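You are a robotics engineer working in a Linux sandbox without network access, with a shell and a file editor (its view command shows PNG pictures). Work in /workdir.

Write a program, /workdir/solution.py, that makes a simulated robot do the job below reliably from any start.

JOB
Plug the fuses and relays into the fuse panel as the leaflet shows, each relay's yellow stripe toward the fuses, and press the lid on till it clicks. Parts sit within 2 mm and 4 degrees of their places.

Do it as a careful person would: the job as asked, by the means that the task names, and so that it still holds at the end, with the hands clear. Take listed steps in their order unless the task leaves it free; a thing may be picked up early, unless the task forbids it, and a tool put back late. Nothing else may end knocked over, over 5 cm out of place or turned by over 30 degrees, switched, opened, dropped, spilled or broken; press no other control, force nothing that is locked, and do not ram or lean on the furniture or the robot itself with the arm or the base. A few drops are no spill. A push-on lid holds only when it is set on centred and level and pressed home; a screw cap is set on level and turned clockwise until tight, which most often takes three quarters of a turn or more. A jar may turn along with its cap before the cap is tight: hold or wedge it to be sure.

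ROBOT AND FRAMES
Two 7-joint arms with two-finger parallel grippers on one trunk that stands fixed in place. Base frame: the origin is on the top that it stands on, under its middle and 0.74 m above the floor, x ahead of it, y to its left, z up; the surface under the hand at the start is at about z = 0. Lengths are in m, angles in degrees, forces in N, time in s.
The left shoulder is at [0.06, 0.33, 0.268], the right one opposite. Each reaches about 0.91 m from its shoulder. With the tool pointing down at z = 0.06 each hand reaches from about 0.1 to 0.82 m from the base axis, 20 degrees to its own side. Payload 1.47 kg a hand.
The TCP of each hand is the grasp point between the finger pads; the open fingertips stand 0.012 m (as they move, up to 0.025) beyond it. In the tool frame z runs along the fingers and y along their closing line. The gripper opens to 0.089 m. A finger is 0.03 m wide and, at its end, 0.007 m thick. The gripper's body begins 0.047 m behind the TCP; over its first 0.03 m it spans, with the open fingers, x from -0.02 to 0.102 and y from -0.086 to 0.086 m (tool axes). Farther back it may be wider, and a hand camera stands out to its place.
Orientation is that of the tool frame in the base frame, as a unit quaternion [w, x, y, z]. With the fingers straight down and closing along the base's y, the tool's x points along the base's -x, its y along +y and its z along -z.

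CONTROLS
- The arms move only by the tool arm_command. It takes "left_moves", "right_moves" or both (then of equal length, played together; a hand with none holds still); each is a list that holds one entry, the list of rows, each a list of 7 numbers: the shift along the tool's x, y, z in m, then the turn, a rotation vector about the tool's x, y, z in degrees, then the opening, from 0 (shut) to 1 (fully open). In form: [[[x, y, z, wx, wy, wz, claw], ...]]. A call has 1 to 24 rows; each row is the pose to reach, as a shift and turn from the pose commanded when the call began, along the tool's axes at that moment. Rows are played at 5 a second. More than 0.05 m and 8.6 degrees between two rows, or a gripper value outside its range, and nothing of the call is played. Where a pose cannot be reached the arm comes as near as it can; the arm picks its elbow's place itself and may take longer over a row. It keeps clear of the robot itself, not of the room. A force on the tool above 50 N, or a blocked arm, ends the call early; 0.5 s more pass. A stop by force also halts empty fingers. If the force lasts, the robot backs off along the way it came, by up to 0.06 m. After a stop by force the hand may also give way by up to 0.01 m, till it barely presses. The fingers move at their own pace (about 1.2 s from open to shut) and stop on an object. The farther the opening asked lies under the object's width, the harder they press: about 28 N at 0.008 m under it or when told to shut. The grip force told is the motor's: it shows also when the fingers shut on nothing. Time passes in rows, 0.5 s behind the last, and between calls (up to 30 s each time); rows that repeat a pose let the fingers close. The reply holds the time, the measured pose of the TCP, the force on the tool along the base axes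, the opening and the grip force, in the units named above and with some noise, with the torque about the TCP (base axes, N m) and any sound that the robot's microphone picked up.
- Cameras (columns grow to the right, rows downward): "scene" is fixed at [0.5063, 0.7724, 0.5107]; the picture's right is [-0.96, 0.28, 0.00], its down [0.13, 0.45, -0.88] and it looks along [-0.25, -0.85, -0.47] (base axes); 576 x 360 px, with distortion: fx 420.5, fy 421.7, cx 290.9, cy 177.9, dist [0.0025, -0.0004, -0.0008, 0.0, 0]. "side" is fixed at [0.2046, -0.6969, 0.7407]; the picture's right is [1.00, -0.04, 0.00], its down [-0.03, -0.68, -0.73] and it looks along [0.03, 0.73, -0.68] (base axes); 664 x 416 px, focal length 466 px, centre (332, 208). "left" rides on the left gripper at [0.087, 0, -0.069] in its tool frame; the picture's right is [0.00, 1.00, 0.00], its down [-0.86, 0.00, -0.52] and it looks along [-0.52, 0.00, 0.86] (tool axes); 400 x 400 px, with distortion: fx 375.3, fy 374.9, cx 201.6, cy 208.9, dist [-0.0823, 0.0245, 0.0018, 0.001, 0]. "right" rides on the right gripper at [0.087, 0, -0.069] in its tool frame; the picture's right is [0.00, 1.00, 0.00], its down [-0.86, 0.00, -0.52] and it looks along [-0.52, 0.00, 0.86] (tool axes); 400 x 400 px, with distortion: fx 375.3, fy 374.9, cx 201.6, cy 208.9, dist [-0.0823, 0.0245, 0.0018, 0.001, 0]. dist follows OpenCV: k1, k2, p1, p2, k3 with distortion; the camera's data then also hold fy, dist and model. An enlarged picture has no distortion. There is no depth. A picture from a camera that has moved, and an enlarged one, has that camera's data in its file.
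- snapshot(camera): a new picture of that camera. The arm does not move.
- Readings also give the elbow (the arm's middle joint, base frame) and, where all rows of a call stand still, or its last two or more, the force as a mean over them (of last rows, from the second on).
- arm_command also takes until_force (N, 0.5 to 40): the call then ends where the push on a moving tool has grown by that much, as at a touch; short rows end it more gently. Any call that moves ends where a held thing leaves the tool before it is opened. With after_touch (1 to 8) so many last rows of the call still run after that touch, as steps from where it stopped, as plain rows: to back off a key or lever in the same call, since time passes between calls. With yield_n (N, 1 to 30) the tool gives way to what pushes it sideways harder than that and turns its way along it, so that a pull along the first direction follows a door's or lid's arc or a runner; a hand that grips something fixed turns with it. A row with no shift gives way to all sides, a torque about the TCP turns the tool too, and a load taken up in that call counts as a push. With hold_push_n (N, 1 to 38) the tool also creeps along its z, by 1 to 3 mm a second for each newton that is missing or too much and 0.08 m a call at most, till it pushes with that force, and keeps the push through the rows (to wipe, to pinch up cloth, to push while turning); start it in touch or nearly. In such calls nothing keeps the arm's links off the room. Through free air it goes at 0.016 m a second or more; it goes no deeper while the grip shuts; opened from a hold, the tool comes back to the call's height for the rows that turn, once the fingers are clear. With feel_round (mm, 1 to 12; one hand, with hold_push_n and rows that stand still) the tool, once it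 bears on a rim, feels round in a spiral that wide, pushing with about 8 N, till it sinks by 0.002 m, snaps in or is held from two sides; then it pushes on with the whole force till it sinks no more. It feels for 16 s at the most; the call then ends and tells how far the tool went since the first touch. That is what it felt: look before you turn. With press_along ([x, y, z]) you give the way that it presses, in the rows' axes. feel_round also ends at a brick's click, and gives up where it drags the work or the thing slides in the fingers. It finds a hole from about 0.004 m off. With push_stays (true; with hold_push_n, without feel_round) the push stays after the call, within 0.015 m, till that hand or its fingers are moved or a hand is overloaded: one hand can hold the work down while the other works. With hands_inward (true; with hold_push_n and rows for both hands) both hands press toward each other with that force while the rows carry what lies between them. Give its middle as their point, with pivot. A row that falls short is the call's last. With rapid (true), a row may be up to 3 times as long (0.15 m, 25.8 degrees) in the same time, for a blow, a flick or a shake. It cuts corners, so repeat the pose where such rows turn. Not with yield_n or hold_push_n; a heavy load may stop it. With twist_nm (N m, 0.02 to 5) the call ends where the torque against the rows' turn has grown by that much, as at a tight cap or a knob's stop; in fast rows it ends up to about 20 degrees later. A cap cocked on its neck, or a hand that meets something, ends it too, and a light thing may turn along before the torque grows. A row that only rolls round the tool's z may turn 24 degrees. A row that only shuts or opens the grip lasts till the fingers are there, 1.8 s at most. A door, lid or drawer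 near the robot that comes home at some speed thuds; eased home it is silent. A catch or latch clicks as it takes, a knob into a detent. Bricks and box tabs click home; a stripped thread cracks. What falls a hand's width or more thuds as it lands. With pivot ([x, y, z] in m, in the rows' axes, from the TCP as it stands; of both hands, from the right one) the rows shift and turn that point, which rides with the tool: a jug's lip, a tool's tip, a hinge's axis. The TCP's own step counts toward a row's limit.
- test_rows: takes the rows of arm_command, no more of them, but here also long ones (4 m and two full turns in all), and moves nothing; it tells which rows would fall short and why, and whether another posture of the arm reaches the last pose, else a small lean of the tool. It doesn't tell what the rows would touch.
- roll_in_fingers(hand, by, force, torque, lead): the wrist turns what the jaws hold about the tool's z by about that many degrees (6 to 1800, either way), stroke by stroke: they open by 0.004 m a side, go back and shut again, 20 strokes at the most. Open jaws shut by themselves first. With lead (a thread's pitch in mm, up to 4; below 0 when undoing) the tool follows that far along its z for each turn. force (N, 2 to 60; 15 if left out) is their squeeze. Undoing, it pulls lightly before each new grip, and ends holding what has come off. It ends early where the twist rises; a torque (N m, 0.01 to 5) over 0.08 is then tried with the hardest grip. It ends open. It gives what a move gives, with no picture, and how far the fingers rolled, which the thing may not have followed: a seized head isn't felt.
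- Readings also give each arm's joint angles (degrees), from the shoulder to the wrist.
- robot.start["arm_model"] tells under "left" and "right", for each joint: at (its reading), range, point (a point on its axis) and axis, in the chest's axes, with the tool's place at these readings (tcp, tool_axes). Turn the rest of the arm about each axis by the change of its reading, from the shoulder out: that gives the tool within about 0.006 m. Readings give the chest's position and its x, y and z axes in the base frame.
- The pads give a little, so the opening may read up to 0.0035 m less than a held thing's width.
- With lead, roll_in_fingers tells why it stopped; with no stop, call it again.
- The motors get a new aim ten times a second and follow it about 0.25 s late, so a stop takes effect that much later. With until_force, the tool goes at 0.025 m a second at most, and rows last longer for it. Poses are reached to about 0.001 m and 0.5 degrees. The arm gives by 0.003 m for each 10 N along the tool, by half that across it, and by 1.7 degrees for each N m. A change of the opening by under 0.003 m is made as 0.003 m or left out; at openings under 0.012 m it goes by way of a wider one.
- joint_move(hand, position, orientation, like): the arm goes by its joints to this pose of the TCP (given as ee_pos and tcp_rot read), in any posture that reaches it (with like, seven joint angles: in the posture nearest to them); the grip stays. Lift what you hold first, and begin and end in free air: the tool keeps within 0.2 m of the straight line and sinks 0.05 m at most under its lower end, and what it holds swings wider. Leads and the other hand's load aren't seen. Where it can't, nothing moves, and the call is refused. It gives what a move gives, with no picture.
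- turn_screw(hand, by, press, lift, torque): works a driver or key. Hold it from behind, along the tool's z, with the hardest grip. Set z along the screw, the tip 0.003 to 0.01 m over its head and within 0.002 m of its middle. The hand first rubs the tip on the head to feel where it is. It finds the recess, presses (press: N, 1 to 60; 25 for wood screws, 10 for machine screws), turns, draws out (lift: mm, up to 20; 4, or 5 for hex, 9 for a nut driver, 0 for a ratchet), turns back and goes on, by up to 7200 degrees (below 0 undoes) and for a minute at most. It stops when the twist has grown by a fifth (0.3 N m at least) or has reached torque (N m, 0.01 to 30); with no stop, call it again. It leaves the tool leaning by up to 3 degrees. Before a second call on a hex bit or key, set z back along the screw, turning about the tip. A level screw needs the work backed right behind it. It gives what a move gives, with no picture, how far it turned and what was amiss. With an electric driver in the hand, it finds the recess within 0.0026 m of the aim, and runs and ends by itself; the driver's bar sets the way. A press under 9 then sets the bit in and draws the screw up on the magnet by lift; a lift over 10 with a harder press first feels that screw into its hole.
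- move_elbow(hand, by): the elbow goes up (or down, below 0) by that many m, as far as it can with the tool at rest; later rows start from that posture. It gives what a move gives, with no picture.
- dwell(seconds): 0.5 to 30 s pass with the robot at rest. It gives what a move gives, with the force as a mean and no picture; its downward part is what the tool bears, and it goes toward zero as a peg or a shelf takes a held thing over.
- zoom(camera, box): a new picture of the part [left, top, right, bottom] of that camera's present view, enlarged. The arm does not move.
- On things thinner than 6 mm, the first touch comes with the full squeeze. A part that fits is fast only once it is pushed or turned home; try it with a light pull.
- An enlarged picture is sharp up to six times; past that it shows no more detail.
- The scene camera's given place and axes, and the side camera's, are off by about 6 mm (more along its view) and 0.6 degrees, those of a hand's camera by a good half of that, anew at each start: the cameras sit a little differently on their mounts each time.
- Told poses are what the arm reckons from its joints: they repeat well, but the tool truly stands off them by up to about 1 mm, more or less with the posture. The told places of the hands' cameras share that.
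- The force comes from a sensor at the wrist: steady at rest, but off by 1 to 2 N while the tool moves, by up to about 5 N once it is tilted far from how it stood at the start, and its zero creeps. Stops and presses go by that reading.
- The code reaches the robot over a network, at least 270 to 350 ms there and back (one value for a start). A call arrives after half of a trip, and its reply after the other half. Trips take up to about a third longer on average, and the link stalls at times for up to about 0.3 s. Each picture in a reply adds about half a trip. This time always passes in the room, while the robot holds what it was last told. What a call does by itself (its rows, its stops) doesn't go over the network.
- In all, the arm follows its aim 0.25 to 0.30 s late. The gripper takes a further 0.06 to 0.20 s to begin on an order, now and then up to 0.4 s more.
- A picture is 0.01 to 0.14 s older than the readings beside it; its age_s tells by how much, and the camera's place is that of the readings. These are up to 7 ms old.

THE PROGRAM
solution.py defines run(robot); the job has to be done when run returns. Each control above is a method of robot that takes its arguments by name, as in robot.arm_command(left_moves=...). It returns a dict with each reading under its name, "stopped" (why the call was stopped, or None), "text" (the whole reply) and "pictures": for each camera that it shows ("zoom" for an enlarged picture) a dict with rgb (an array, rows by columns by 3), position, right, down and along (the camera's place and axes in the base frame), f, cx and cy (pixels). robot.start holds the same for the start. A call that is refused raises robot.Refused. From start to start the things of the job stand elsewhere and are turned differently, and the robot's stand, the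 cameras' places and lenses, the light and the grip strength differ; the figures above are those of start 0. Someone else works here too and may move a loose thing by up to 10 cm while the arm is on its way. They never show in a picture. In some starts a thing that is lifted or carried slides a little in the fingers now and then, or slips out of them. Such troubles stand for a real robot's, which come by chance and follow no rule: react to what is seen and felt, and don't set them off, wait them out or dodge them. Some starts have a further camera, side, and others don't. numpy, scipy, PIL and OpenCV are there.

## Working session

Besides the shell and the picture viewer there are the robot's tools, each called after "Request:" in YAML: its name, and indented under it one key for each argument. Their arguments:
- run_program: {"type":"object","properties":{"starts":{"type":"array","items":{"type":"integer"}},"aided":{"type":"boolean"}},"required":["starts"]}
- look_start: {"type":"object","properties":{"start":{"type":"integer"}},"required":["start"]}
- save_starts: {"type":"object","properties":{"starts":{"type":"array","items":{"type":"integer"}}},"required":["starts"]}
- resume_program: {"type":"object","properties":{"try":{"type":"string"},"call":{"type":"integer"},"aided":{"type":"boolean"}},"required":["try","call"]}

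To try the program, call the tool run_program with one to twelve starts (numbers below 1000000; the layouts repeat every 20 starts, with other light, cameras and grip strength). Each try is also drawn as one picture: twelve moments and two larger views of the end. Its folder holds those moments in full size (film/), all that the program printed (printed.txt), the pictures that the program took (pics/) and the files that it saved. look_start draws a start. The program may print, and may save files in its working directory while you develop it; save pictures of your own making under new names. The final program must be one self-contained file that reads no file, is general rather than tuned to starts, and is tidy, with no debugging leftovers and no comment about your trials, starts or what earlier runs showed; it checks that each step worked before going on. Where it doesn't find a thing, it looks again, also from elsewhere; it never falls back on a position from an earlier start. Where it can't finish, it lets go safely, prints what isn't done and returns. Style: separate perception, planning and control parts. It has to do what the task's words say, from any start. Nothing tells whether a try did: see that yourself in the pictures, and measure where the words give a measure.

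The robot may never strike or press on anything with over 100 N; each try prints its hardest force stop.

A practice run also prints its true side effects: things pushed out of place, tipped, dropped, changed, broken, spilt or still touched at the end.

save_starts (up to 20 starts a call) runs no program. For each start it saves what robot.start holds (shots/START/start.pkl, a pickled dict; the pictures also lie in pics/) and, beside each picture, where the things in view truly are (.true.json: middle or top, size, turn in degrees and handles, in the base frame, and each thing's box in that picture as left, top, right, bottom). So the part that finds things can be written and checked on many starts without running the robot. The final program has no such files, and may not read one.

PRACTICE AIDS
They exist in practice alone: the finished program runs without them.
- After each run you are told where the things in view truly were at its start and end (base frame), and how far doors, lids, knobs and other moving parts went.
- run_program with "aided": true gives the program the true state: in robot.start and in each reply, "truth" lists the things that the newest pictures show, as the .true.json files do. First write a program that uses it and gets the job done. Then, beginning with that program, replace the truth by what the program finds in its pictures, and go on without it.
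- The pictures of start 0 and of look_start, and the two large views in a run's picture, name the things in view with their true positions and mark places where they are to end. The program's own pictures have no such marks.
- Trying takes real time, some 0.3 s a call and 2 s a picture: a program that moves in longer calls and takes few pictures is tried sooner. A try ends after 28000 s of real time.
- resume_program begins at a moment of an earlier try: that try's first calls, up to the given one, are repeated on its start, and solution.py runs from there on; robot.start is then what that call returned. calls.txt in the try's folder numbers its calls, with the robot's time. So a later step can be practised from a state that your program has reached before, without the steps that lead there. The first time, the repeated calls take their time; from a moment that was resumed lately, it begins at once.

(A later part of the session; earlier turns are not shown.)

```bash
cd /workdir; mkdir -p tmp; cat > tmp/mont.py <<'E'
import sys,pickle,numpy as np,cv2
from PIL import Image
def mont(ims,cols,out):
    h=max(i.shape[0] for i in ims); w=max(i.shape[1] for i in ims)
    rows=(len(ims)+cols-1)//cols
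    M=np.zeros((rows*h,cols*w,3),np.uint8)
    for k,i in enumerate(ims):
        r,c=divmod(k,cols); M[r*h:r*h+i.shape[0],c*w:c*w+i.shape[1]]=i
    Image.fromarray(M).save(out)
if __name__=='__main__':
    S=[pickle.load(open(f'shots/{i}/start.pkl','rb')) for i in range(20)]
    for i,s in enumerate(S): print(i,{k:v['rgb'].shape for k,v in s['pictures'].items()}, s['pictures']['scene']['position'], s['left_ee_pos'], s['right_ee_pos'], s['pictures']['left']['f'], s['pictures']['left'].get('dist'))
    mont([s['pictures']['scene']['rgb'] for s in S[:9]],3,'tmp/a.png')
    mont([s['pictures']['scene']['rgb'] for s in S[9:]],3,'tmp/b.png')
E
python3 tmp/mont.py; python3 - <<'E'
import json,glob
for i in range(20):
    T={}
    for f in glob.glob(f'/workdir/shots/{i}/pics/*.true.json'):
        for t in json.load(open(f))['things']:
            T[(t['name'],tuple(t['centre']))]=t
    print('---',i)
    for k in sorted(T): t=T[k]; print('  ',t['name'],t['centre'],t['size'],t['yaw'],t['tilt'],{a:b for a,b in t.items() if a not in('name','centre','size','yaw','tilt','box','foot_top_z')} or '')
E
```

```text
0 {'scene': (360, 576, 3), 'right': (400, 400, 3), 'left': (400, 400, 3), 'side': (416, 664, 3)} [0.5063 0.7724 0.5107] [0.4142, 0.2066, 0.3215] [0.3848, -0.072, 0.3322] 375.3 [-0.0823  0.0245  0.0018  0.001   0.    ]
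1 {'scene': (360, 576, 3), 'right': (400, 400, 3), 'left': (400, 400, 3), 'side': (416, 664, 3)} [-0.093  -0.0137  0.7853] [0.3891, 0.0449, 0.2891] [0.3919, -0.246, 0.2926] 375.3 [-0.0823  0.0245  0.0018  0.001   0.    ]
2 {'scene': (360, 576, 3), 'right': (400, 400, 3), 'left': (400, 400, 3), 'side': (416, 664, 3)} [ 0.2659 -0.9435  0.4295] [0.4624, 0.0198, 0.2832] [0.4334, -0.3299, 0.2825] 375.3 [-0.0823  0.0245  0.0018  0.001   0.    ]
3 {'scene': (360, 576, 3), 'right': (400, 400, 3), 'left': (400, 400, 3), 'side': (416, 664, 3)} [0.408  0.5948 0.566 ] [0.4623, 0.0205, 0.3572] [0.2385, -0.6887, 0.2534] 375.3 [-0.0823  0.0245  0.0018  0.001   0.    ]
4 {'scene': (360, 576, 3), 'right': (400, 400, 3), 'left': (400, 400, 3), 'side': (416, 664, 3)} [0.6915 0.5899 0.4228] [0.4342, 0.1599, 0.2891] [0.4259, -0.1801, 0.2929] 375.3 [-0.0823  0.0245  0.0018  0.001   0.    ]
5 {'scene': (360, 576, 3), 'right': (400, 400, 3), 'left': (400, 400, 3), 'side': (416, 664, 3)} [ 0.1106 -0.7273  0.4315] [0.4315, 0.1686, 0.2659] [0.3709, -0.1257, 0.3201] 375.3 [-0.0823  0.0245  0.0018  0.001   0.    ]
6 {'scene': (360, 576, 3), 'right': (400, 400, 3), 'left': (400, 400, 3), 'side': (416, 664, 3)} [0.3062 0.9074 0.3811] [0.3848, 0.2574, 0.3551] [0.3839, -0.0759, 0.3225] 375.3 [-0.0823  0.0245  0.0018  0.001   0.    ]
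7 {'scene': (360, 576, 3), 'right': (400, 400, 3), 'left': (400, 400, 3), 'side': (416, 664, 3)} [0.621  1.127  0.5766] [0.4174, 0.1996, 0.3142] [0.3668, -0.1363, 0.3448] 375.3 [-0.0823  0.0245  0.0018  0.001   0.    ]
8 {'scene': (360, 576, 3), 'right': (400, 400, 3), 'left': (400, 400, 3), 'side': (416, 664, 3)} [ 0.2005 -0.819   0.4536] [0.3593, 0.156, 0.3505] [0.3955, -0.2405, 0.29] 375.3 [-0.0823  0.0245  0.0018  0.001   0.    ]
9 {'scene': (360, 576, 3), 'right': (400, 400, 3), 'left': (400, 400, 3), 'side': (416, 664, 3)} [ 0.1855 -0.8497  0.4019] [0.3487, 0.178, 0.3477] [0.3602, -0.1526, 0.3421] 375.3 [-0.0823  0.0245  0.0018  0.001   0.    ]
10 {'scene': (360, 576, 3), 'right': (400, 400, 3), 'left': (400, 400, 3), 'side': (416, 664, 3)} [0.5356 0.7318 0.4017] [0.3534, 0.1684, 0.3259] [0.3749, -0.1137, 0.3186] 375.3 [-0.0823  0.0245  0.0018  0.001   0.    ]
11 {'scene': (360, 576, 3), 'right': (400, 400, 3), 'left': (400, 400, 3), 'side': (416, 664, 3)} [ 0.1331 -0.7355  0.4444] [0.4015, 0.2297, 0.326] [0.4411, -0.1402, 0.2688] 375.3 [-0.0823  0.0245  0.0018  0.001   0.    ]
12 {'scene': (360, 576, 3), 'right': (400, 400, 3), 'left': (400, 400, 3), 'side': (416, 664, 3)} [0.1608 0.7316 0.5317] [0.4476, 0.1178, 0.2852] [0.4074, -0.2197, 0.3089] 375.3 [-0.0823  0.0245  0.0018  0.001   0.    ]
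13 {'scene': (360, 576, 3), 'right': (400, 400, 3), 'left': (400, 400, 3), 'side': (416, 664, 3)} [0.4679 0.721  0.4838] [0.3981, 0.2357, 0.3355] [0.3853, -0.07, 0.3157] 375.3 [-0.0823  0.0245  0.0018  0.001   0.    ]
14 {'scene': (360, 576, 3), 'right': (400, 400, 3), 'left': (400, 400, 3), 'side': (416, 664, 3)} [ 0.1421 -0.9678  0.5284] [0.3755, 0.1113, 0.3559] [0.4197, -0.1954, 0.2907] 375.3 [-0.0823  0.0245  0.0018  0.001   0.    ]
15 {'scene': (360, 576, 3), 'right': (400, 400, 3), 'left': (400, 400, 3), 'side': (416, 664, 3)} [ 0.4216 -0.709   0.5286] [0.333, 0.206, 0.3578] [0.4406, -0.1419, 0.2825] 375.3 [-0.0823  0.0245  0.0018  0.001   0.    ]
16 {'scene': (360, 576, 3), 'right': (400, 400, 3), 'left': (400, 400, 3), 'side': (416, 664, 3)} [ 0.2625 -0.9619  0.416 ] [0.4199, 0.1951, 0.317] [0.3659, -0.1394, 0.3375] 375.3 [-0.0823  0.0245  0.0018  0.001   0.    ]
17 {'scene': (360, 576, 3), 'right': (400, 400, 3), 'left': (400, 400, 3), 'side': (416, 664, 3)} [ 0.3895 -0.751   0.3971] [0.4337, 0.1616, 0.2992] [0.3698, -0.1299, 0.3097] 375.3 [-0.0823  0.0245  0.0018  0.001   0.    ]
18 {'scene': (360, 576, 3), 'right': (400, 400, 3), 'left': (400, 400, 3), 'side': (416, 664, 3)} [ 0.3725 -0.7837  0.4458] [0.4207, 0.1925, 0.2554] [0.3705, -0.1258, 0.3007] 375.3 [-0.0823  0.0245  0.0018  0.001   0.    ]
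19 {'scene': (360, 576, 3), 'right': (400, 400, 3), 'left': (400, 400, 3), 'side': (416, 664, 3)} [0.0833 0.8087 0.4172] [0.3403, 0.1936, 0.3583] [0.4483, -0.1125, 0.2794] 375.3 [-0.0823  0.0245  0.0018  0.001   0.    ]
--- 0
   fuse leaflet [0.639, -0.127, 0.133] [0.42, 0.193, 0.265] -87.0 0 
   fuse panel lid [0.428, -0.055, 0.031] [0.204, 0.11, 0.061] -92.0 0 
   maxi fuse [0.089, 0.062, 0.004] [0.009, 0.029, 0.034] 164.0 90 
   maxi fuse [0.196, 0.205, 0.004] [0.009, 0.029, 0.034] 136.0 90 
   maxi fuse [0.362, 0.309, 0.004] [0.009, 0.029, 0.034] -51.0 90 
   maxi fuse [0.4, 0.105, 0.004] [0.009, 0.029, 0.034] 137.0 90 
   maxi fuse [0.456, 0.228, 0.004] [0.009, 0.029, 0.034] -180.0 90 
   maxi fuse [0.472, 0.114, 0.004] [0.009, 0.029, 0.034] -44.0 90 
   plug-in relay [0.173, -0.29, 0.014] [0.028, 0.028, 0.037] -91.0 90 
   plug-in relay [0.212, -0.131, 0.014] [0.028, 0.028, 0.037] 17.0 90 
   plug-in relay [0.225, 0.014, 0.014] [0.028, 0.028, 0.037] 19.0 90 
   plug-in relay [0.457, -0.324, 0.014] [0.028, 0.028, 0.037] -85.0 90 
--- 1
   fuse leaflet [0.6, -0.074, 0.133] [0.42, 0.193, 0.265] -89.0 0 
   fuse panel lid [0.413, -0.075, 0.031] [0.204, 0.11, 0.061] -94.0 0 
   maxi fuse [0.106, -0.112, 0.004] [0.009, 0.029, 0.034] -44.0 90 
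   maxi fuse [0.262, 0.075, 0.01] [0.009, 0.029, 0.034] 86.0 86 
   maxi fuse [0.331, 0.072, 0.004] [0.009, 0.029, 0.034] -101.0 90 
   maxi fuse [0.349, 0.293, 0.004] [0.009, 0.029, 0.034] 14.0 90 
   maxi fuse [0.376, 0.187, 0.004] [0.009, 0.029, 0.034] -127.0 90 
   maxi fuse [0.439, 0.146, 0.004] [0.009, 0.029, 0.034] -75.0 90 
   plug-in relay [0.123, -0.171, 0.014] [0.028, 0.028, 0.037] -80.0 90 
   plug-in relay [0.34, -0.279, 0.014] [0.028, 0.028, 0.037] 117.0 90 
   plug-in relay [0.4, -0.392, 0.014] [0.028, 0.028, 0.037] -138.0 90 
   plug-in relay [0.409, -0.282, 0.014] [0.028, 0.028, 0.037] 4.0 90 
--- 2
   fuse leaflet [0.648, -0.081, 0.133] [0.42, 0.193, 0.265] -88.0 0 
   fuse panel lid [0.436, 0.004, 0.031] [0.204, 0.11, 0.061] 85.0 0 
   maxi fuse [0.094, -0.007, 0.004] [0.009, 0.029, 0.034] 58.0 90 
   maxi fuse [0.169, -0.081, 0.004] [0.009, 0.029, 0.034] -120.0 90 
   maxi fuse [0.222, -0.183, 0.004] [0.009, 0.029, 0.034] 13.0 90 
   maxi fuse [0.422, 0.199, 0.004] [0.009, 0.029, 0.034] 65.0 90 
   maxi fuse [0.426, -0.204, 0.004] [0.009, 0.029, 0.034] 117.0 90 
   maxi fuse [0.477, -0.145, 0.004] [0.009, 0.029, 0.034] 123.0 90 
   plug-in relay [0.156, -0.288, 0.014] [0.028, 0.028, 0.037] -18.0 90 
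   plug-in relay [0.232, -0.076, 0.014] [0.028, 0.028, 0.037] 158.0 90 
   plug-in relay [0.423, -0.443, 0.014] [0.028, 0.028, 0.037] 10.0 90 
   plug-in relay [0.461, -0.29, 0.014] [0.028, 0.028, 0.037] 65.0 90 
--- 3
   fuse leaflet [0.633, -0.168, 0.133] [0.42, 0.193, 0.265] -91.0 0 
   fuse panel lid [0.44, -0.092, 0.031] [0.204, 0.11, 0.061] -95.0 0 
   maxi fuse [0.146, -0.037, 0.004] [0.009, 0.029, 0.034] 126.0 90 
   maxi fuse [0.146, 0.161, 0.004] [0.009, 0.029, 0.034] -72.0 90 
   maxi fuse [0.205, -0.255, 0.004] [0.009, 0.029, 0.034] -148.0 90 
   maxi fuse [0.232, 0.179, 0.004] [0.009, 0.029, 0.034] -4.0 90 
   maxi fuse [0.333, -0.018, 0.005] [0.009, 0.029, 0.034] 59.0 92 
   maxi fuse [0.445, 0.053, 0.004] [0.009, 0.029, 0.034] 131.0 90 
   plug-in relay [0.215, -0.132, 0.014] [0.028, 0.028, 0.037] -147.0 90 
   plug-in relay [0.26, -0.498, 0.014] [0.028, 0.028, 0.037] 0.0 90 
   plug-in relay [0.408, -0.24, 0.014] [0.028, 0.028, 0.037] -25.0 90 
   plug-in relay [0.452, -0.315, 0.014] [0.028, 0.028, 0.037] 151.0 90 
--- 4
   fuse leaflet [0.646, -0.047, 0.133] [0.42, 0.193, 0.265] -91.0 0 
   fuse panel lid [0.43, -0.077, 0.031] [0.204, 0.11, 0.061] -87.0 0 
   maxi fuse [0.135, 0.128, 0.004] [0.009, 0.029, 0.034] 111.0 90 
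   maxi fuse [0.159, 0.059, 0.004] [0.009, 0.029, 0.034] 3.0 90 
   maxi fuse [0.165, -0.089, 0.004] [0.009, 0.029, 0.034] -64.0 90 
   maxi fuse [0.215, 0.111, 0.004] [0.009, 0.029, 0.034] -97.0 90 
   maxi fuse [0.452, 0.129, 0.004] [0.009, 0.029, 0.034] 64.0 90 
   maxi fuse [0.459, 0.196, 0.004] [0.009, 0.029, 0.034] -31.0 90 
   plug-in relay [0.155, -0.254, 0.014] [0.028, 0.028, 0.037] 173.0 90 
   plug-in relay [0.231, -0.374, 0.014] [0.028, 0.028, 0.037] 94.0 90 
   plug-in relay [0.282, 0.075, 0.015] [0.028, 0.028, 0.037] 173.0 75 
   plug-in relay [0.497, -0.247, 0.014] [0.028, 0.028, 0.037] 45.0 90 
--- 5
   fuse leaflet [0.599, 0.024, 0.133] [0.42, 0.193, 0.265] -89.0 0 
   fuse panel lid [0.417, 0.222, 0.031] [0.204, 0.11, 0.061] -87.0 0 
   maxi fuse [0.256, 0.37, 0.004] [0.009, 0.029, 0.034] -36.0 90 
   maxi fuse [0.278, 0.123, 0.008] [0.009, 0.029, 0.034] -1.0 90 
   maxi fuse [0.29, -0.122, 0.006] [0.009, 0.029, 0.034] 0.0 82 
   maxi fuse [0.348, 0.01, 0.004] [0.009, 0.029, 0.034] -72.0 90 
   maxi fuse [0.454, -0.026, 0.004] [0.009, 0.029, 0.034] 4.0 90 
   maxi fuse [0.464, 0.06, 0.004] [0.009, 0.029, 0.034] -168.0 90 
   plug-in relay [0.162, -0.078, 0.014] [0.028, 0.028, 0.037] 170.0 90 
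   plug-in relay [0.164, 0.065, 0.014] [0.028, 0.028, 0.037] -82.0 90 
   plug-in relay [0.37, -0.05, 0.014] [0.028, 0.028, 0.037] 54.0 90 
   plug-in relay [0.379, -0.249, 0.014] [0.028, 0.028, 0.037] -74.0 90 
--- 6
   fuse leaflet [0.625, -0.023, 0.133] [0.42, 0.193, 0.265] -89.0 0 
   fuse panel lid [0.431, 0.044, 0.031] [0.204, 0.11, 0.061] -91.0 0 
   maxi fuse [0.16, 0.247, 0.004] [0.009, 0.029, 0.034] -24.0 90 
   maxi fuse [0.169, 0.141, 0.004] [0.009, 0.029, 0.034] -60.0 90 
   maxi fuse [0.214, 0.032, 0.004] [0.009, 0.029, 0.034] -60.0 90 
   maxi fuse [0.235, 0.104, 0.004] [0.009, 0.029, 0.034] 91.0 90 
   maxi fuse [0.418, 0.19, 0.004] [0.009, 0.029, 0.034] 161.0 90 
   maxi fuse [0.427, 0.289, 0.004] [0.009, 0.029, 0.034] 124.0 90 
   plug-in relay [0.103, -0.109, 0.014] [0.028, 0.028, 0.037] 141.0 90 
   plug-in relay [0.207, -0.167, 0.014] [0.028, 0.028, 0.037] 125.0 90 
   plug-in relay [0.258, -0.084, 0.014] [0.028, 0.028, 0.037] -89.0 90 
   plug-in relay [0.404, -0.103, 0.014] [0.028, 0.028, 0.037] 126.0 90 
--- 7
   fuse leaflet [0.592, -0.04, 0.133] [0.42, 0.193, 0.265] -92.0 0 
   fuse panel lid [0.41, -0.031, 0.031] [0.204, 0.11, 0.061] -93.0 0 
   maxi fuse [0.144, 0.263, 0.004] [0.009, 0.029, 0.034] -7.0 90 
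   maxi fuse [0.276, 0.369, 0.004] [0.009, 0.029, 0.034] 5.0 90 
   maxi fuse [0.345, 0.136, 0.004] [0.009, 0.029, 0.034] 164.0 90 
   maxi fuse [0.371, 0.288, 0.004] [0.009, 0.029, 0.034] 17.0 90 
   maxi fuse [0.395, 0.23, 0.004] [0.009, 0.029, 0.034] 70.0 90 
   maxi fuse [0.409, 0.118, 0.004] [0.009, 0.029, 0.034] 75.0 90 
   plug-in relay [0.162, -0.173, 0.014] [0.028, 0.028, 0.037] -61.0 90 
   plug-in relay [0.22, -0.308, 0.014] [0.028, 0.028, 0.037] 179.0 90 
   plug-in relay [0.394, -0.309, 0.014] [0.028, 0.028, 0.037] 23.0 90 
   plug-in relay [0.428, -0.2, 0.014] [0.028, 0.028, 0.037] -58.0 90 
--- 8
   fuse leaflet [0.636, 0.041, 0.133] [0.42, 0.193, 0.265] -94.0 0 
   fuse panel lid [0.455, -0.05, 0.031] [0.204, 0.11, 0.061] -90.0 0 
   maxi fuse [0.144, -0.022, 0.004] [0.009, 0.029, 0.034] 75.0 90 
   maxi fuse [0.178, 0.237, 0.004] [0.009, 0.029, 0.034] 166.0 90 
   maxi fuse [0.227, -0.011, 0.004] [0.009, 0.029, 0.034] 123.0 90 
   maxi fuse [0.252, 0.075, 0.004] [0.009, 0.029, 0.034] 123.0 90 
   maxi fuse [0.428, 0.205, 0.004] [0.009, 0.029, 0.034] -110.0 90 
   maxi fuse [0.491, 0.134, 0.004] [0.009, 0.029, 0.034] -103.0 90 
   plug-in relay [0.215, -0.202, 0.014] [0.028, 0.028, 0.037] 147.0 90 
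   plug-in relay [0.359, -0.17, 0.014] [0.028, 0.028, 0.037] -176.0 90 
   plug-in relay [0.437, -0.201, 0.014] [0.028, 0.028, 0.037] 108.0 90 
   plug-in relay [0.533, -0.215, 0.014] [0.028, 0.028, 0.037] -147.0 90 
--- 9
   fuse leaflet [0.641, -0.085, 0.133] [0.42, 0.193, 0.265] -87.0 0 
   fuse panel lid [0.444, -0.032, 0.031] [0.204, 0.11, 0.061] -79.0 0 
   maxi fuse [0.13, 0.086, 0.004] [0.009, 0.029, 0.034] -72.0 90 
   maxi fuse [0.19, 0.162, 0.004] [0.009, 0.029, 0.034] -154.0 90 
   maxi fuse [0.225, 0.088, 0.004] [0.009, 0.029, 0.034] 66.0 90 
   maxi fuse [0.299, 0.279, 0.004] [0.009, 0.029, 0.034] -99.0 90 
   maxi fuse [0.48, 0.124, 0.004] [0.009, 0.029, 0.034] -54.0 90 
   maxi fuse [0.494, 0.189, 0.004] [0.009, 0.029, 0.034] 36.0 90 
   plug-in relay [0.117, -0.223, 0.014] [0.028, 0.028, 0.037] 172.0 90 
   plug-in relay [0.16, -0.031, 0.014] [0.028, 0.028, 0.037] -121.0 90 
   plug-in relay [0.202, -0.248, 0.014] [0.028, 0.028, 0.037] 36.0 90 
   plug-in relay [0.296, -0.182, 0.018] [0.028, 0.028, 0.037] -152.0 105 
--- 10
   fuse leaflet [0.634, 0.027, 0.133] [0.42, 0.193, 0.265] -86.0 0 
   fuse panel lid [0.432, -0.046, 0.031] [0.204, 0.11, 0.061] -95.0 0 
   maxi fuse [0.11, 0.126, 0.004] [0.009, 0.029, 0.034] 176.0 90 
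   maxi fuse [0.218, 0.123, 0.004] [0.009, 0.029, 0.034] 28.0 90 
   maxi fuse [0.254, 0.248, 0.004] [0.009, 0.029, 0.034] -52.0 90 
   maxi fuse [0.404, 0.107, 0.004] [0.009, 0.029, 0.034] 162.0 90 
   maxi fuse [0.439, 0.234, 0.004] [0.009, 0.029, 0.034] -57.0 90 
   maxi fuse [0.467, 0.105, 0.004] [0.009, 0.029, 0.034] 83.0 90 
   plug-in relay [0.154, -0.04, 0.014] [0.028, 0.028, 0.037] -63.0 90 
   plug-in relay [0.179, -0.207, 0.014] [0.028, 0.028, 0.037] -45.0 90 
   plug-in relay [0.406, -0.199, 0.014] [0.028, 0.028, 0.037] -75.0 90 
   plug-in relay [0.429, -0.386, 0.014] [0.028, 0.028, 0.037] 33.0 90 
--- 11
   fuse leaflet [0.631, 0.05, 0.133] [0.42, 0.193, 0.265] -88.0 0 
   fuse panel lid [0.44, 0.092, 0.031] [0.204, 0.11, 0.061] -95.0 0 
   maxi fuse [0.214, 0.195, 0.004] [0.009, 0.029, 0.034] 112.0 90 
   maxi fuse [0.219, -0.045, 0.004] [0.009, 0.029, 0.034] 119.0 90 
   maxi fuse [0.23, 0.025, 0.004] [0.009, 0.029, 0.034] -36.0 90 
   maxi fuse [0.396, 0.3, 0.004] [0.009, 0.029, 0.034] -84.0 90 
   maxi fuse [0.425, 0.238, 0.004] [0.009, 0.029, 0.034] -174.0 90 
   maxi fuse [0.475, 0.303, 0.004] [0.009, 0.029, 0.034] -132.0 90 
   plug-in relay [0.129, -0.071, 0.014] [0.028, 0.028, 0.037] 28.0 90 
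   plug-in relay [0.208, -0.203, 0.014] [0.028, 0.028, 0.037] -110.0 90 
   plug-in relay [0.422, -0.164, 0.014] [0.028, 0.028, 0.037] 53.0 90 
   plug-in relay [0.428, -0.055, 0.014] [0.028, 0.028, 0.037] -8.0 90 
--- 12
   fuse leaflet [0.635, -0.068, 0.133] [0.42, 0.193, 0.265] -90.0 0 
   fuse panel lid [0.436, -0.045, 0.031] [0.204, 0.11, 0.061] -91.0 0 
   maxi fuse [0.202, -0.086, 0.004] [0.009, 0.029, 0.034] 97.0 90 
   maxi fuse [0.232, 0.241, 0.004] [0.009, 0.029, 0.034] 131.0 90 
   maxi fuse [0.324, -0.18, 0.008] [0.009, 0.029, 0.034] -27.0 104 
   maxi fuse [0.395, 0.167, 0.004] [0.009, 0.029, 0.034] 130.0 90 
   maxi fuse [0.413, 0.094, 0.004] [0.009, 0.029, 0.034] -74.0 90 
   maxi fuse [0.433, 0.248, 0.004] [0.009, 0.029, 0.034] 126.0 90 
   plug-in relay [0.139, -0.033, 0.014] [0.028, 0.028, 0.037] 173.0 90 
   plug-in relay [0.2, -0.401, 0.014] [0.028, 0.028, 0.037] -144.0 90 
   plug-in relay [0.422, -0.291, 0.014] [0.028, 0.028, 0.037] -89.0 90 
   plug-in relay [0.453, -0.193, 0.014] [0.028, 0.028, 0.037] -71.0 90 
--- 13
   fuse leaflet [0.592, -0.07, 0.133] [0.42, 0.193, 0.265] -87.0 0 
   fuse panel lid [0.394, -0.094, 0.031] [0.204, 0.11, 0.061] -86.0 0 
   maxi fuse [0.153, 0.281, 0.004] [0.009, 0.029, 0.034] -35.0 90 
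   maxi fuse [0.156, 0.171, 0.004] [0.009, 0.029, 0.034] -36.0 90 
   maxi fuse [0.36, 0.183, 0.004] [0.009, 0.029, 0.034] -4.0 90 
   maxi fuse [0.382, 0.061, 0.004] [0.009, 0.029, 0.034] 126.0 90 
   maxi fuse [0.393, 0.131, 0.004] [0.009, 0.029, 0.034] 18.0 90 
   maxi fuse [0.44, 0.076, 0.004] [0.009, 0.029, 0.034] 168.0 90 
   plug-in relay [0.119, -0.194, 0.014] [0.028, 0.028, 0.037] 108.0 90 
   plug-in relay [0.144, -0.058, 0.014] [0.028, 0.028, 0.037] 77.0 90 
   plug-in relay [0.349, -0.38, 0.014] [0.028, 0.028, 0.037] 17.0 90 
   plug-in relay [0.395, -0.298, 0.014] [0.028, 0.028, 0.037] 16.0 90 
--- 14
   fuse leaflet [0.639, -0.133, 0.133] [0.42, 0.193, 0.265] -89.0 0 
   fuse panel lid [0.44, -0.138, 0.031] [0.204, 0.11, 0.061] -90.0 0 
   maxi fuse [0.098, -0.007, 0.004] [0.009, 0.029, 0.034] 146.0 90 
   maxi fuse [0.163, 0.142, 0.004] [0.009, 0.029, 0.034] 2.0 90 
   maxi fuse [0.271, 0.202, 0.004] [0.009, 0.029, 0.034] -68.0 90 
   maxi fuse [0.323, 0.193, 0.004] [0.009, 0.029, 0.034] 82.0 90 
   maxi fuse [0.479, 0.112, 0.004] [0.009, 0.029, 0.034] 75.0 90 
   maxi fuse [0.493, 0.016, 0.004] [0.009, 0.029, 0.034] -123.0 90 
   plug-in relay [0.15, -0.239, 0.014] [0.028, 0.028, 0.037] 73.0 90 
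   plug-in relay [0.209, -0.313, 0.014] [0.028, 0.028, 0.037] 45.0 90 
   plug-in relay [0.233, -0.213, 0.014] [0.028, 0.028, 0.037] 115.0 90 
   plug-in relay [0.342, -0.525, 0.014] [0.028, 0.028, 0.037] 7.0 90 
--- 15
   fuse leaflet [0.543, -0.063, 0.133] [0.42, 0.193, 0.265] -88.0 0 
   fuse panel lid [0.338, 0.002, 0.031] [0.204, 0.11, 0.061] -100.0 0 
   maxi fuse [0.003, 0.125, 0.004] [0.009, 0.029, 0.034] -87.0 90 
   maxi fuse [0.092, 0.0, 0.004] [0.009, 0.029, 0.034] -81.0 90 
   maxi fuse [0.133, 0.108, 0.004] [0.009, 0.029, 0.034] 137.0 90 
   maxi fuse [0.22, 0.34, 0.004] [0.009, 0.029, 0.034] 158.0 90 
   maxi fuse [0.39, 0.151, 0.004] [0.009, 0.029, 0.034] 54.0 90 
   maxi fuse [0.419, 0.323, 0.004] [0.009, 0.029, 0.034] 74.0 90 
   plug-in relay [0.078, -0.12, 0.014] [0.028, 0.028, 0.037] 98.0 90 
   plug-in relay [0.205, -0.14, 0.014] [0.028, 0.028, 0.037] -91.0 90 
   plug-in relay [0.322, -0.161, 0.014] [0.028, 0.028, 0.037] -147.0 90 
   plug-in relay [0.39, -0.238, 0.014] [0.028, 0.028, 0.037] 177.0 90 
--- 16
   fuse leaflet [0.644, -0.05, 0.133] [0.42, 0.193, 0.265] -90.0 0 
   fuse panel lid [0.46, 0.02, 0.031] [0.204, 0.11, 0.061] 93.0 0 
   maxi fuse [0.093, 0.227, 0.004] [0.009, 0.029, 0.034] 119.0 90 
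   maxi fuse [0.147, -0.103, 0.004] [0.009, 0.029, 0.034] 172.0 90 
   maxi fuse [0.147, 0.148, 0.004] [0.009, 0.029, 0.034] -43.0 90 
   maxi fuse [0.213, 0.221, 0.004] [0.009, 0.029, 0.034] 41.0 90 
   maxi fuse [0.221, -0.067, 0.004] [0.009, 0.029, 0.034] 164.0 90 
   maxi fuse [0.446, 0.234, 0.004] [0.009, 0.029, 0.034] 153.0 90 
   plug-in relay [0.141, -0.156, 0.014] [0.028, 0.028, 0.037] 152.0 90 
   plug-in relay [0.192, -0.374, 0.014] [0.028, 0.028, 0.037] 130.0 90 
   plug-in relay [0.31, -0.402, 0.014] [0.028, 0.028, 0.037] 168.0 90 
   plug-in relay [0.422, -0.169, 0.014] [0.028, 0.028, 0.037] 133.0 90 
--- 17
   fuse leaflet [0.644, 0.05, 0.133] [0.42, 0.193, 0.265] -90.0 0 
   fuse panel lid [0.435, 0.066, 0.031] [0.204, 0.11, 0.061] 88.0 0 
   maxi fuse [0.119, 0.059, 0.004] [0.009, 0.029, 0.034] 28.0 90 
   maxi fuse [0.125, 0.175, 0.004] [0.009, 0.029, 0.034] -14.0 90 
   maxi fuse [0.204, 0.128, 0.004] [0.009, 0.029, 0.034] -11.0 90 
   maxi fuse [0.232, -0.005, 0.004] [0.009, 0.029, 0.034] -60.0 90 
   maxi fuse [0.236, 0.071, 0.004] [0.009, 0.029, 0.034] -78.0 90 
   maxi fuse [0.309, 0.427, 0.004] [0.009, 0.029, 0.034] 7.0 90 
   plug-in relay [0.212, -0.092, 0.014] [0.028, 0.028, 0.037] -85.0 90 
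   plug-in relay [0.417, -0.111, 0.014] [0.028, 0.028, 0.037] 19.0 90 
   plug-in relay [0.457, -0.202, 0.014] [0.028, 0.028, 0.037] -131.0 90 
   plug-in relay [0.479, -0.102, 0.014] [0.028, 0.028, 0.037] 151.0 90 
--- 18
   fuse leaflet [0.643, 0.002, 0.133] [0.42, 0.193, 0.265] -88.0 0 
   fuse panel lid [0.466, -0.009, 0.031] [0.204, 0.11, 0.061] -92.0 0 
   maxi fuse [0.091, 0.186, 0.004] [0.009, 0.029, 0.034] 122.0 90 
   maxi fuse [0.223, 0.097, 0.004] [0.009, 0.029, 0.034] 145.0 90 
   maxi fuse [0.336, 0.392, 0.004] [0.009, 0.029, 0.034] -136.0 90 
   maxi fuse [0.39, 0.134, 0.004] [0.009, 0.029, 0.034] -153.0 90 
   maxi fuse [0.415, 0.232, 0.004] [0.009, 0.029, 0.034] 178.0 90 
   maxi fuse [0.475, 0.195, 0.004] [0.009, 0.029, 0.034] -27.0 90 
   plug-in relay [0.101, -0.177, 0.014] [0.028, 0.028, 0.037] -126.0 90 
   plug-in relay [0.184, -0.088, 0.014] [0.028, 0.028, 0.037] 100.0 90 
   plug-in relay [0.259, -0.298, 0.014] [0.028, 0.028, 0.037] 125.0 90 
   plug-in relay [0.499, -0.186, 0.014] [0.028, 0.028, 0.037] 128.0 90 
--- 19
   fuse leaflet [0.635, 0.12, 0.133] [0.42, 0.193, 0.265] -91.0 0 
   fuse panel lid [0.433, 0.025, 0.031] [0.204, 0.11, 0.061] -95.0 0 
   maxi fuse [0.087, 0.103, 0.004] [0.009, 0.029, 0.034] -136.0 90 
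   maxi fuse [0.189, 0.122, 0.004] [0.009, 0.029, 0.034] 104.0 90 
   maxi fuse [0.227, 0.036, 0.004] [0.009, 0.029, 0.034] -171.0 90 
   maxi fuse [0.233, -0.029, 0.004] [0.009, 0.029, 0.034] -83.0 90 
   maxi fuse [0.468, 0.183, 0.004] [0.009, 0.029, 0.034] 85.0 90 
   maxi fuse [0.496, 0.252, 0.004] [0.009, 0.029, 0.034] -118.0 90 
   plug-in relay [0.212, -0.237, 0.014] [0.028, 0.028, 0.037] -156.0 90 
   plug-in relay [0.321, -0.29, 0.014] [0.028, 0.028, 0.037] 109.0 90 
   plug-in relay [0.323, -0.085, 0.014] [0.028, 0.028, 0.037] -82.0 90 
   plug-in relay [0.433, -0.112, 0.014] [0.028, 0.028, 0.037] 176.0 90 
```

View /workdir/tmp/a.png

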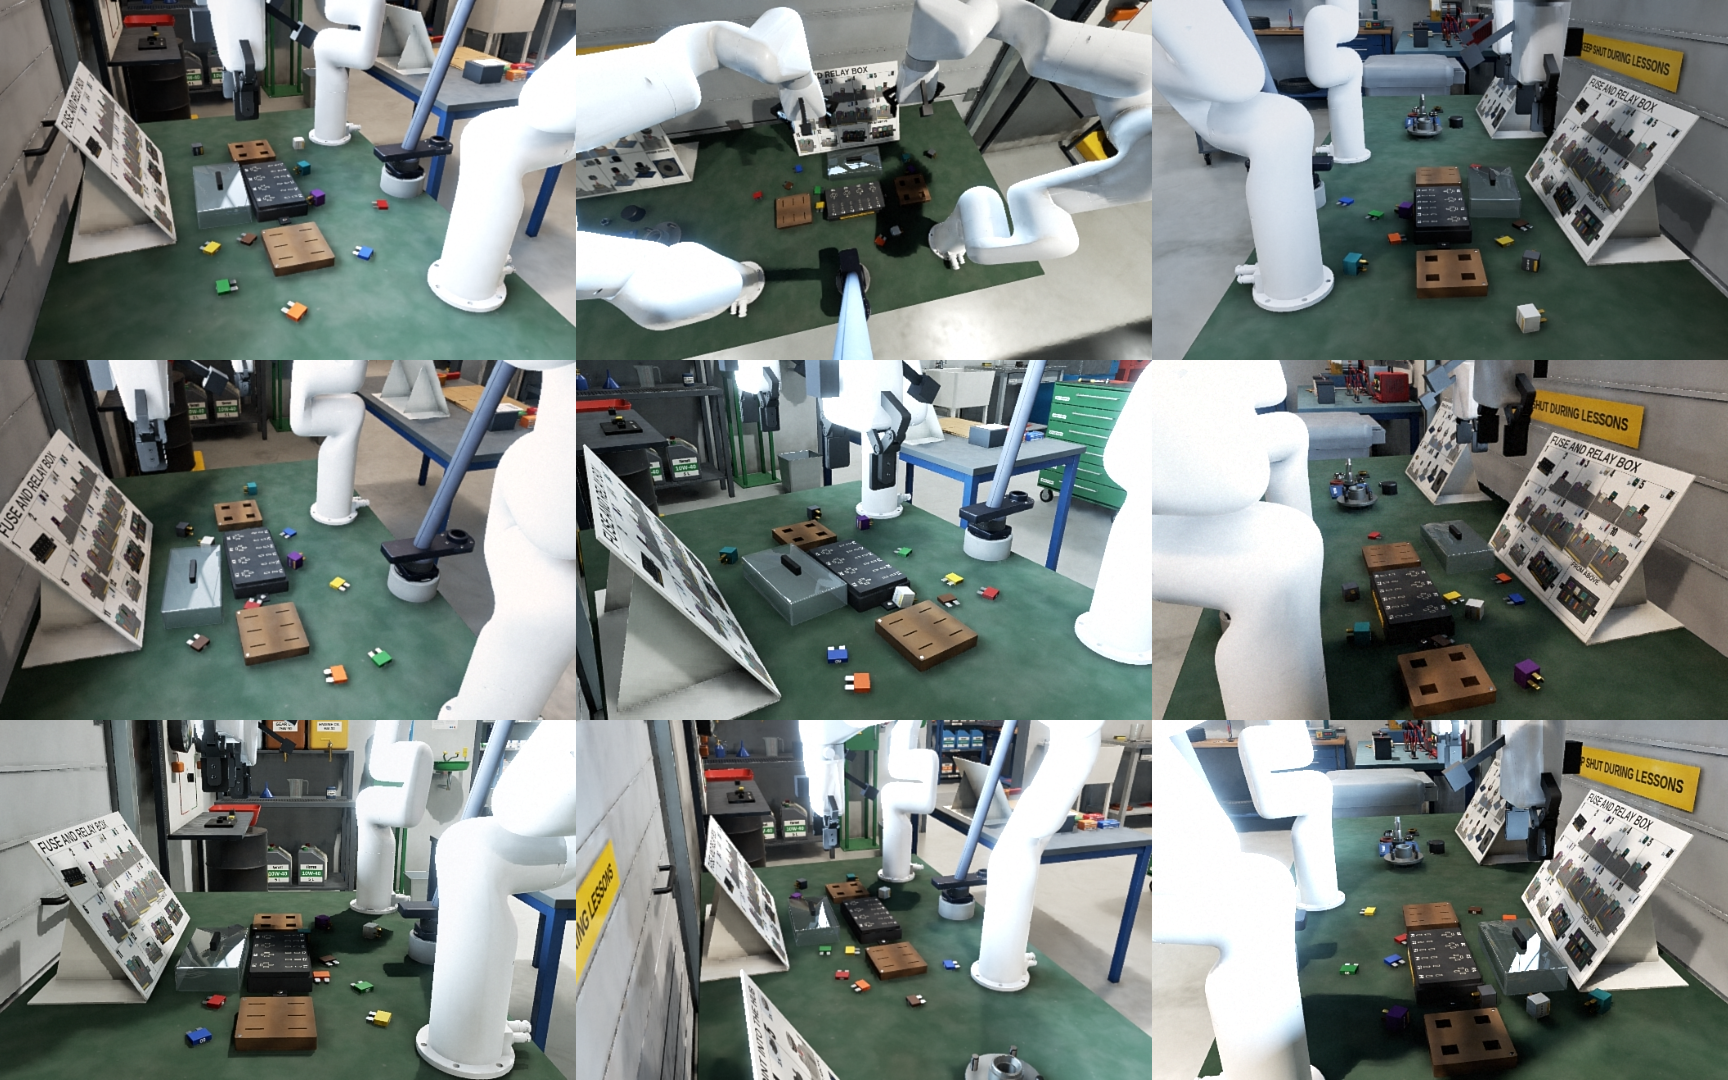

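View /workdir/tmp/b.png

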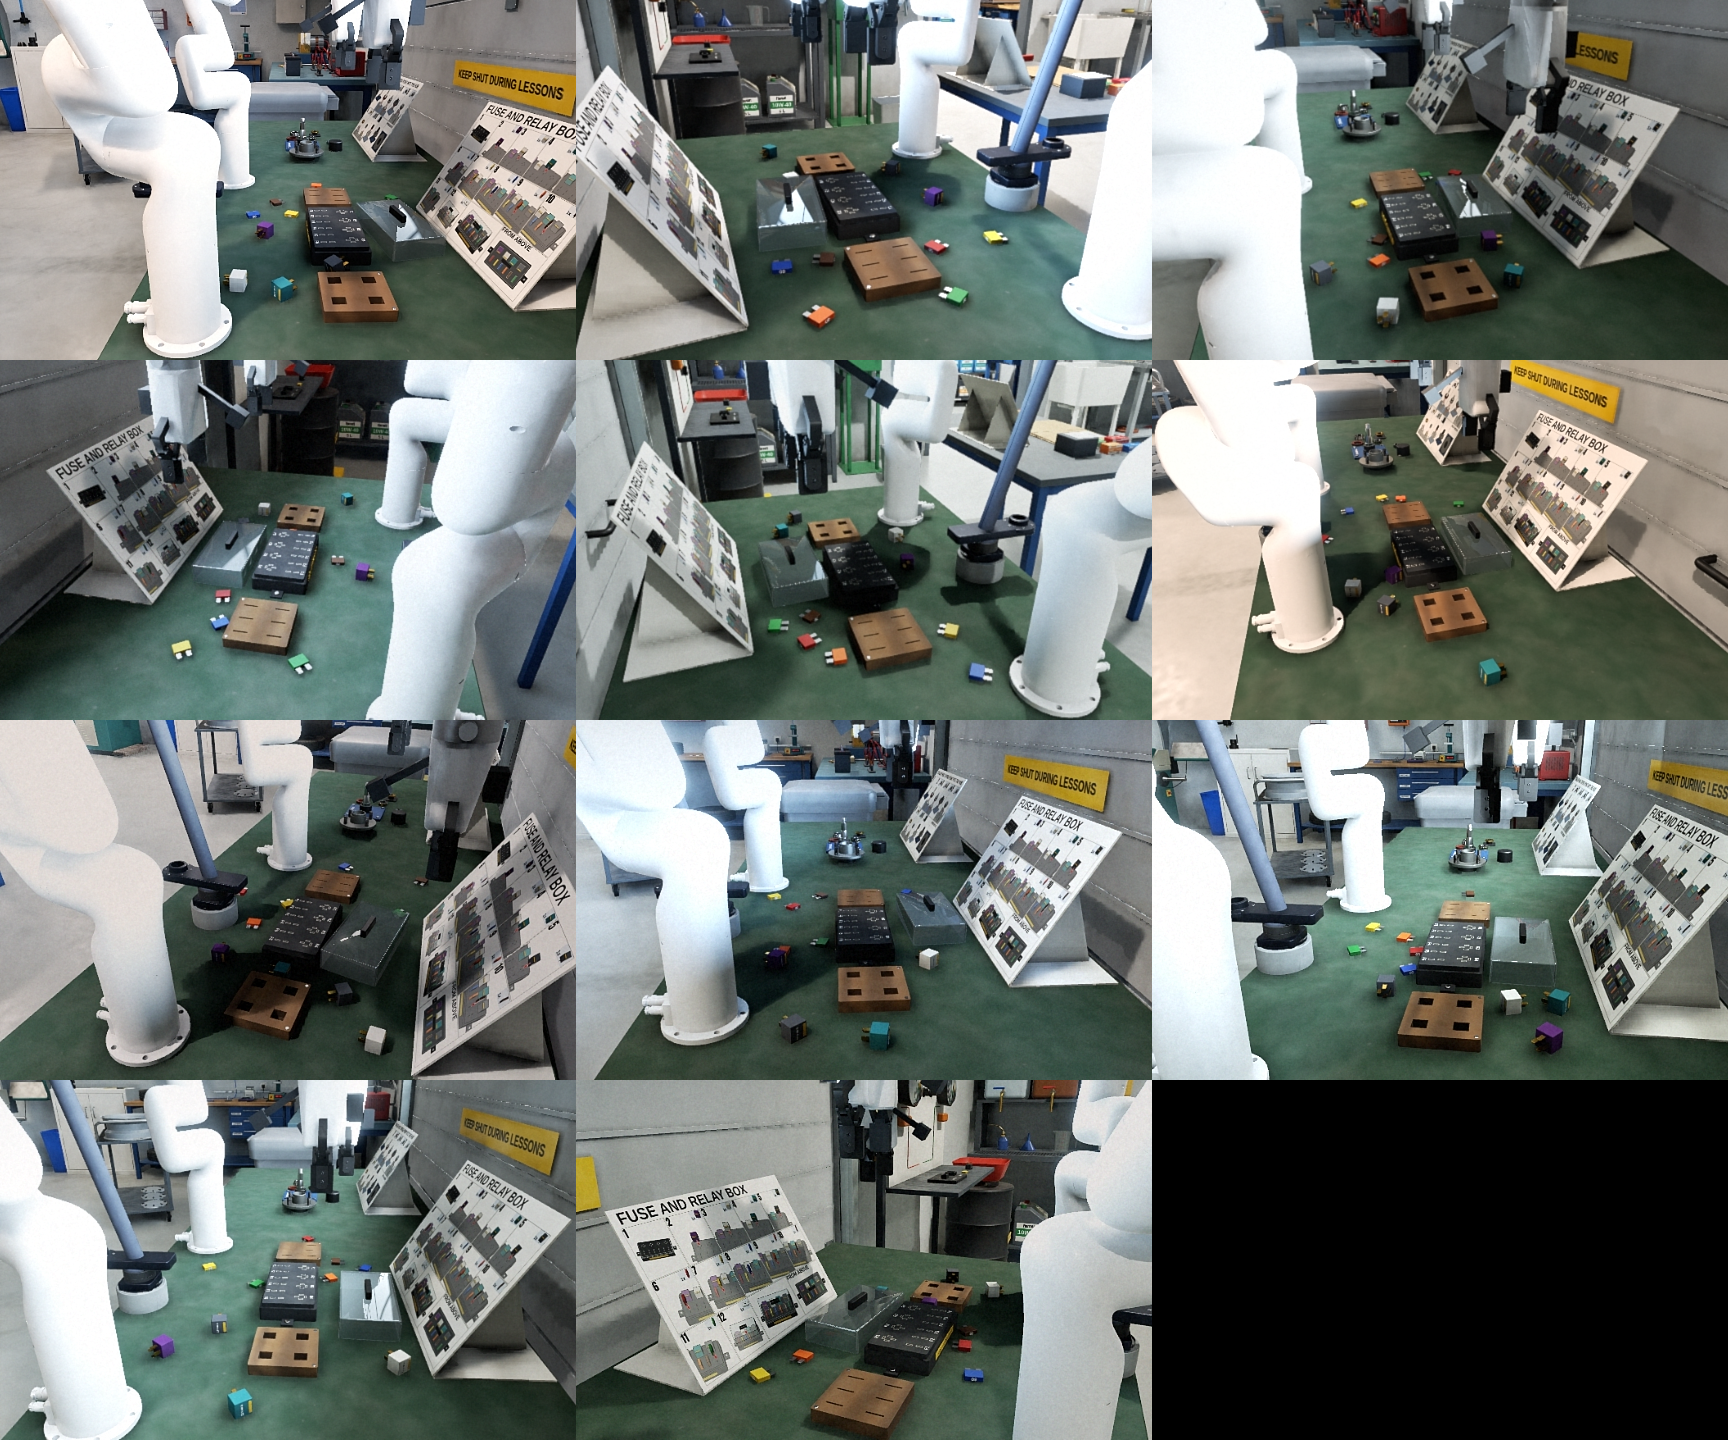

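```bash
cd /workdir; mkdir -p dev; cat > dev/base.py <<'E'
import numpy as np, cv2, pickle, time
from scipy.spatial.transform import Rotation as Rot, Slerp
def quat_R(q): return Rot.from_quat([q[1],q[2],q[3],q[0]]).as_matrix()
def R_quat(R):
    q=Rot.from_matrix(R).as_quat(); return [float(q[3]),float(q[0]),float(q[1]),float(q[2])]
def rot(axis,deg):
    a=np.array(axis,float); return Rot.from_rotvec(a/np.linalg.norm(a)*np.radians(deg)).as_matrix()
DOWN=np.diag([-1.,1,-1])
CAM_P=np.array([0.087,0,-0.069]); CAM_A=np.array([-0.518,0,0.8554])
class Arm:
    def __init__(s,robot,side):
        s.r=robot; s.side=side; s.read(robot.start); s.p=s.mp.copy(); s.R=s.mR.copy(); s.claw=1.0
    def read(s,o):
        s.o=o; s.mp=np.array(o[s.side+'_ee_pos']); s.mR=quat_R(o[s.side+'_tcp_rot']); s.q=np.array(o[s.side+'_joint angles'])
        s.F=np.array(o[s.side+'_wrist_force']); s.open=o[s.side+'_opening']
    def go(s,p,R=None,claw=None,step=0.04,astep=8,hold=0,**kw):
        p=np.array(p,float); R=s.R if R is None else R
        if claw is not None: s.claw=claw
        d=np.linalg.norm(p-s.p); rv=Rot.from_matrix(s.R.T@R).as_rotvec()
        n=int(max(1,np.ceil(d/step),np.ceil(np.degrees(np.linalg.norm(rv))/astep)))
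        W=[(s.p+(p-s.p)*k/n, s.R@Rot.from_rotvec(rv*k/n).as_matrix()) for k in range(1,n+1)]
        W+=[W[-1]]*hold
        while W:
            w,W=W[:24],W[24:]
            rows=[[*map(float,s.R.T@(a-s.p)),*map(float,np.degrees(Rot.from_matrix(s.R.T@b).as_rotvec())),float(s.claw)] for a,b in w]
            o=s.r.arm_command(**{s.side+'_moves':[rows]},**kw); s.read(o)
            s.p,s.R=w[-1]
            if o['stopped']:
                print('STOP',o['stopped']); s.p=s.mp.copy(); s.R=s.mR.copy(); break
        return o
    def look(s,target,R,dist):
        c=np.array(target)-R@CAM_A*dist
        return s.go(c-R@CAM_P,R)
E
cat > dev/e1.py <<'E'
def run(robot):
    L=Arm(robot,'left'); Rr=Arm(robot,'right')
    print(robot.start.get('truth'))
    print([a for a in dir(robot) if not a.startswith('_')])
    o=L.go([0.35,0.33,0.33])
    print(o['text']); print(o.keys(), o['pictures'].keys())
    R=rot([0,1,0],-25)@DOWN
    o=Rr.look([0.63,-0.127,0.133],R,0.45)
    print(o['text'])
    o=robot.snapshot(camera='right'); print(o['text'])
    for b in ([0,0,200,200],[200,0,400,200],[0,150,200,350],[200,150,400,350]):
        o=robot.zoom(camera='right',box=b); p=o['pictures']['zoom']; print({k:(v.shape if k=='rgb' else v) for k,v in p.items()})
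    print(o['text'])
    R=rot([0,1,0],31)@DOWN
    o=Rr.look([0.31,-0.05,0.03],R,0.3)
    print(o['text'])
    o=robot.snapshot(camera='right')
    o=robot.zoom(camera='right',box=[50,50,350,350])
    o=robot.zoom(camera='right',box=[150,150,250,250])
E
cat dev/base.py dev/e1.py > solution.py
```

```text
(no output)
```

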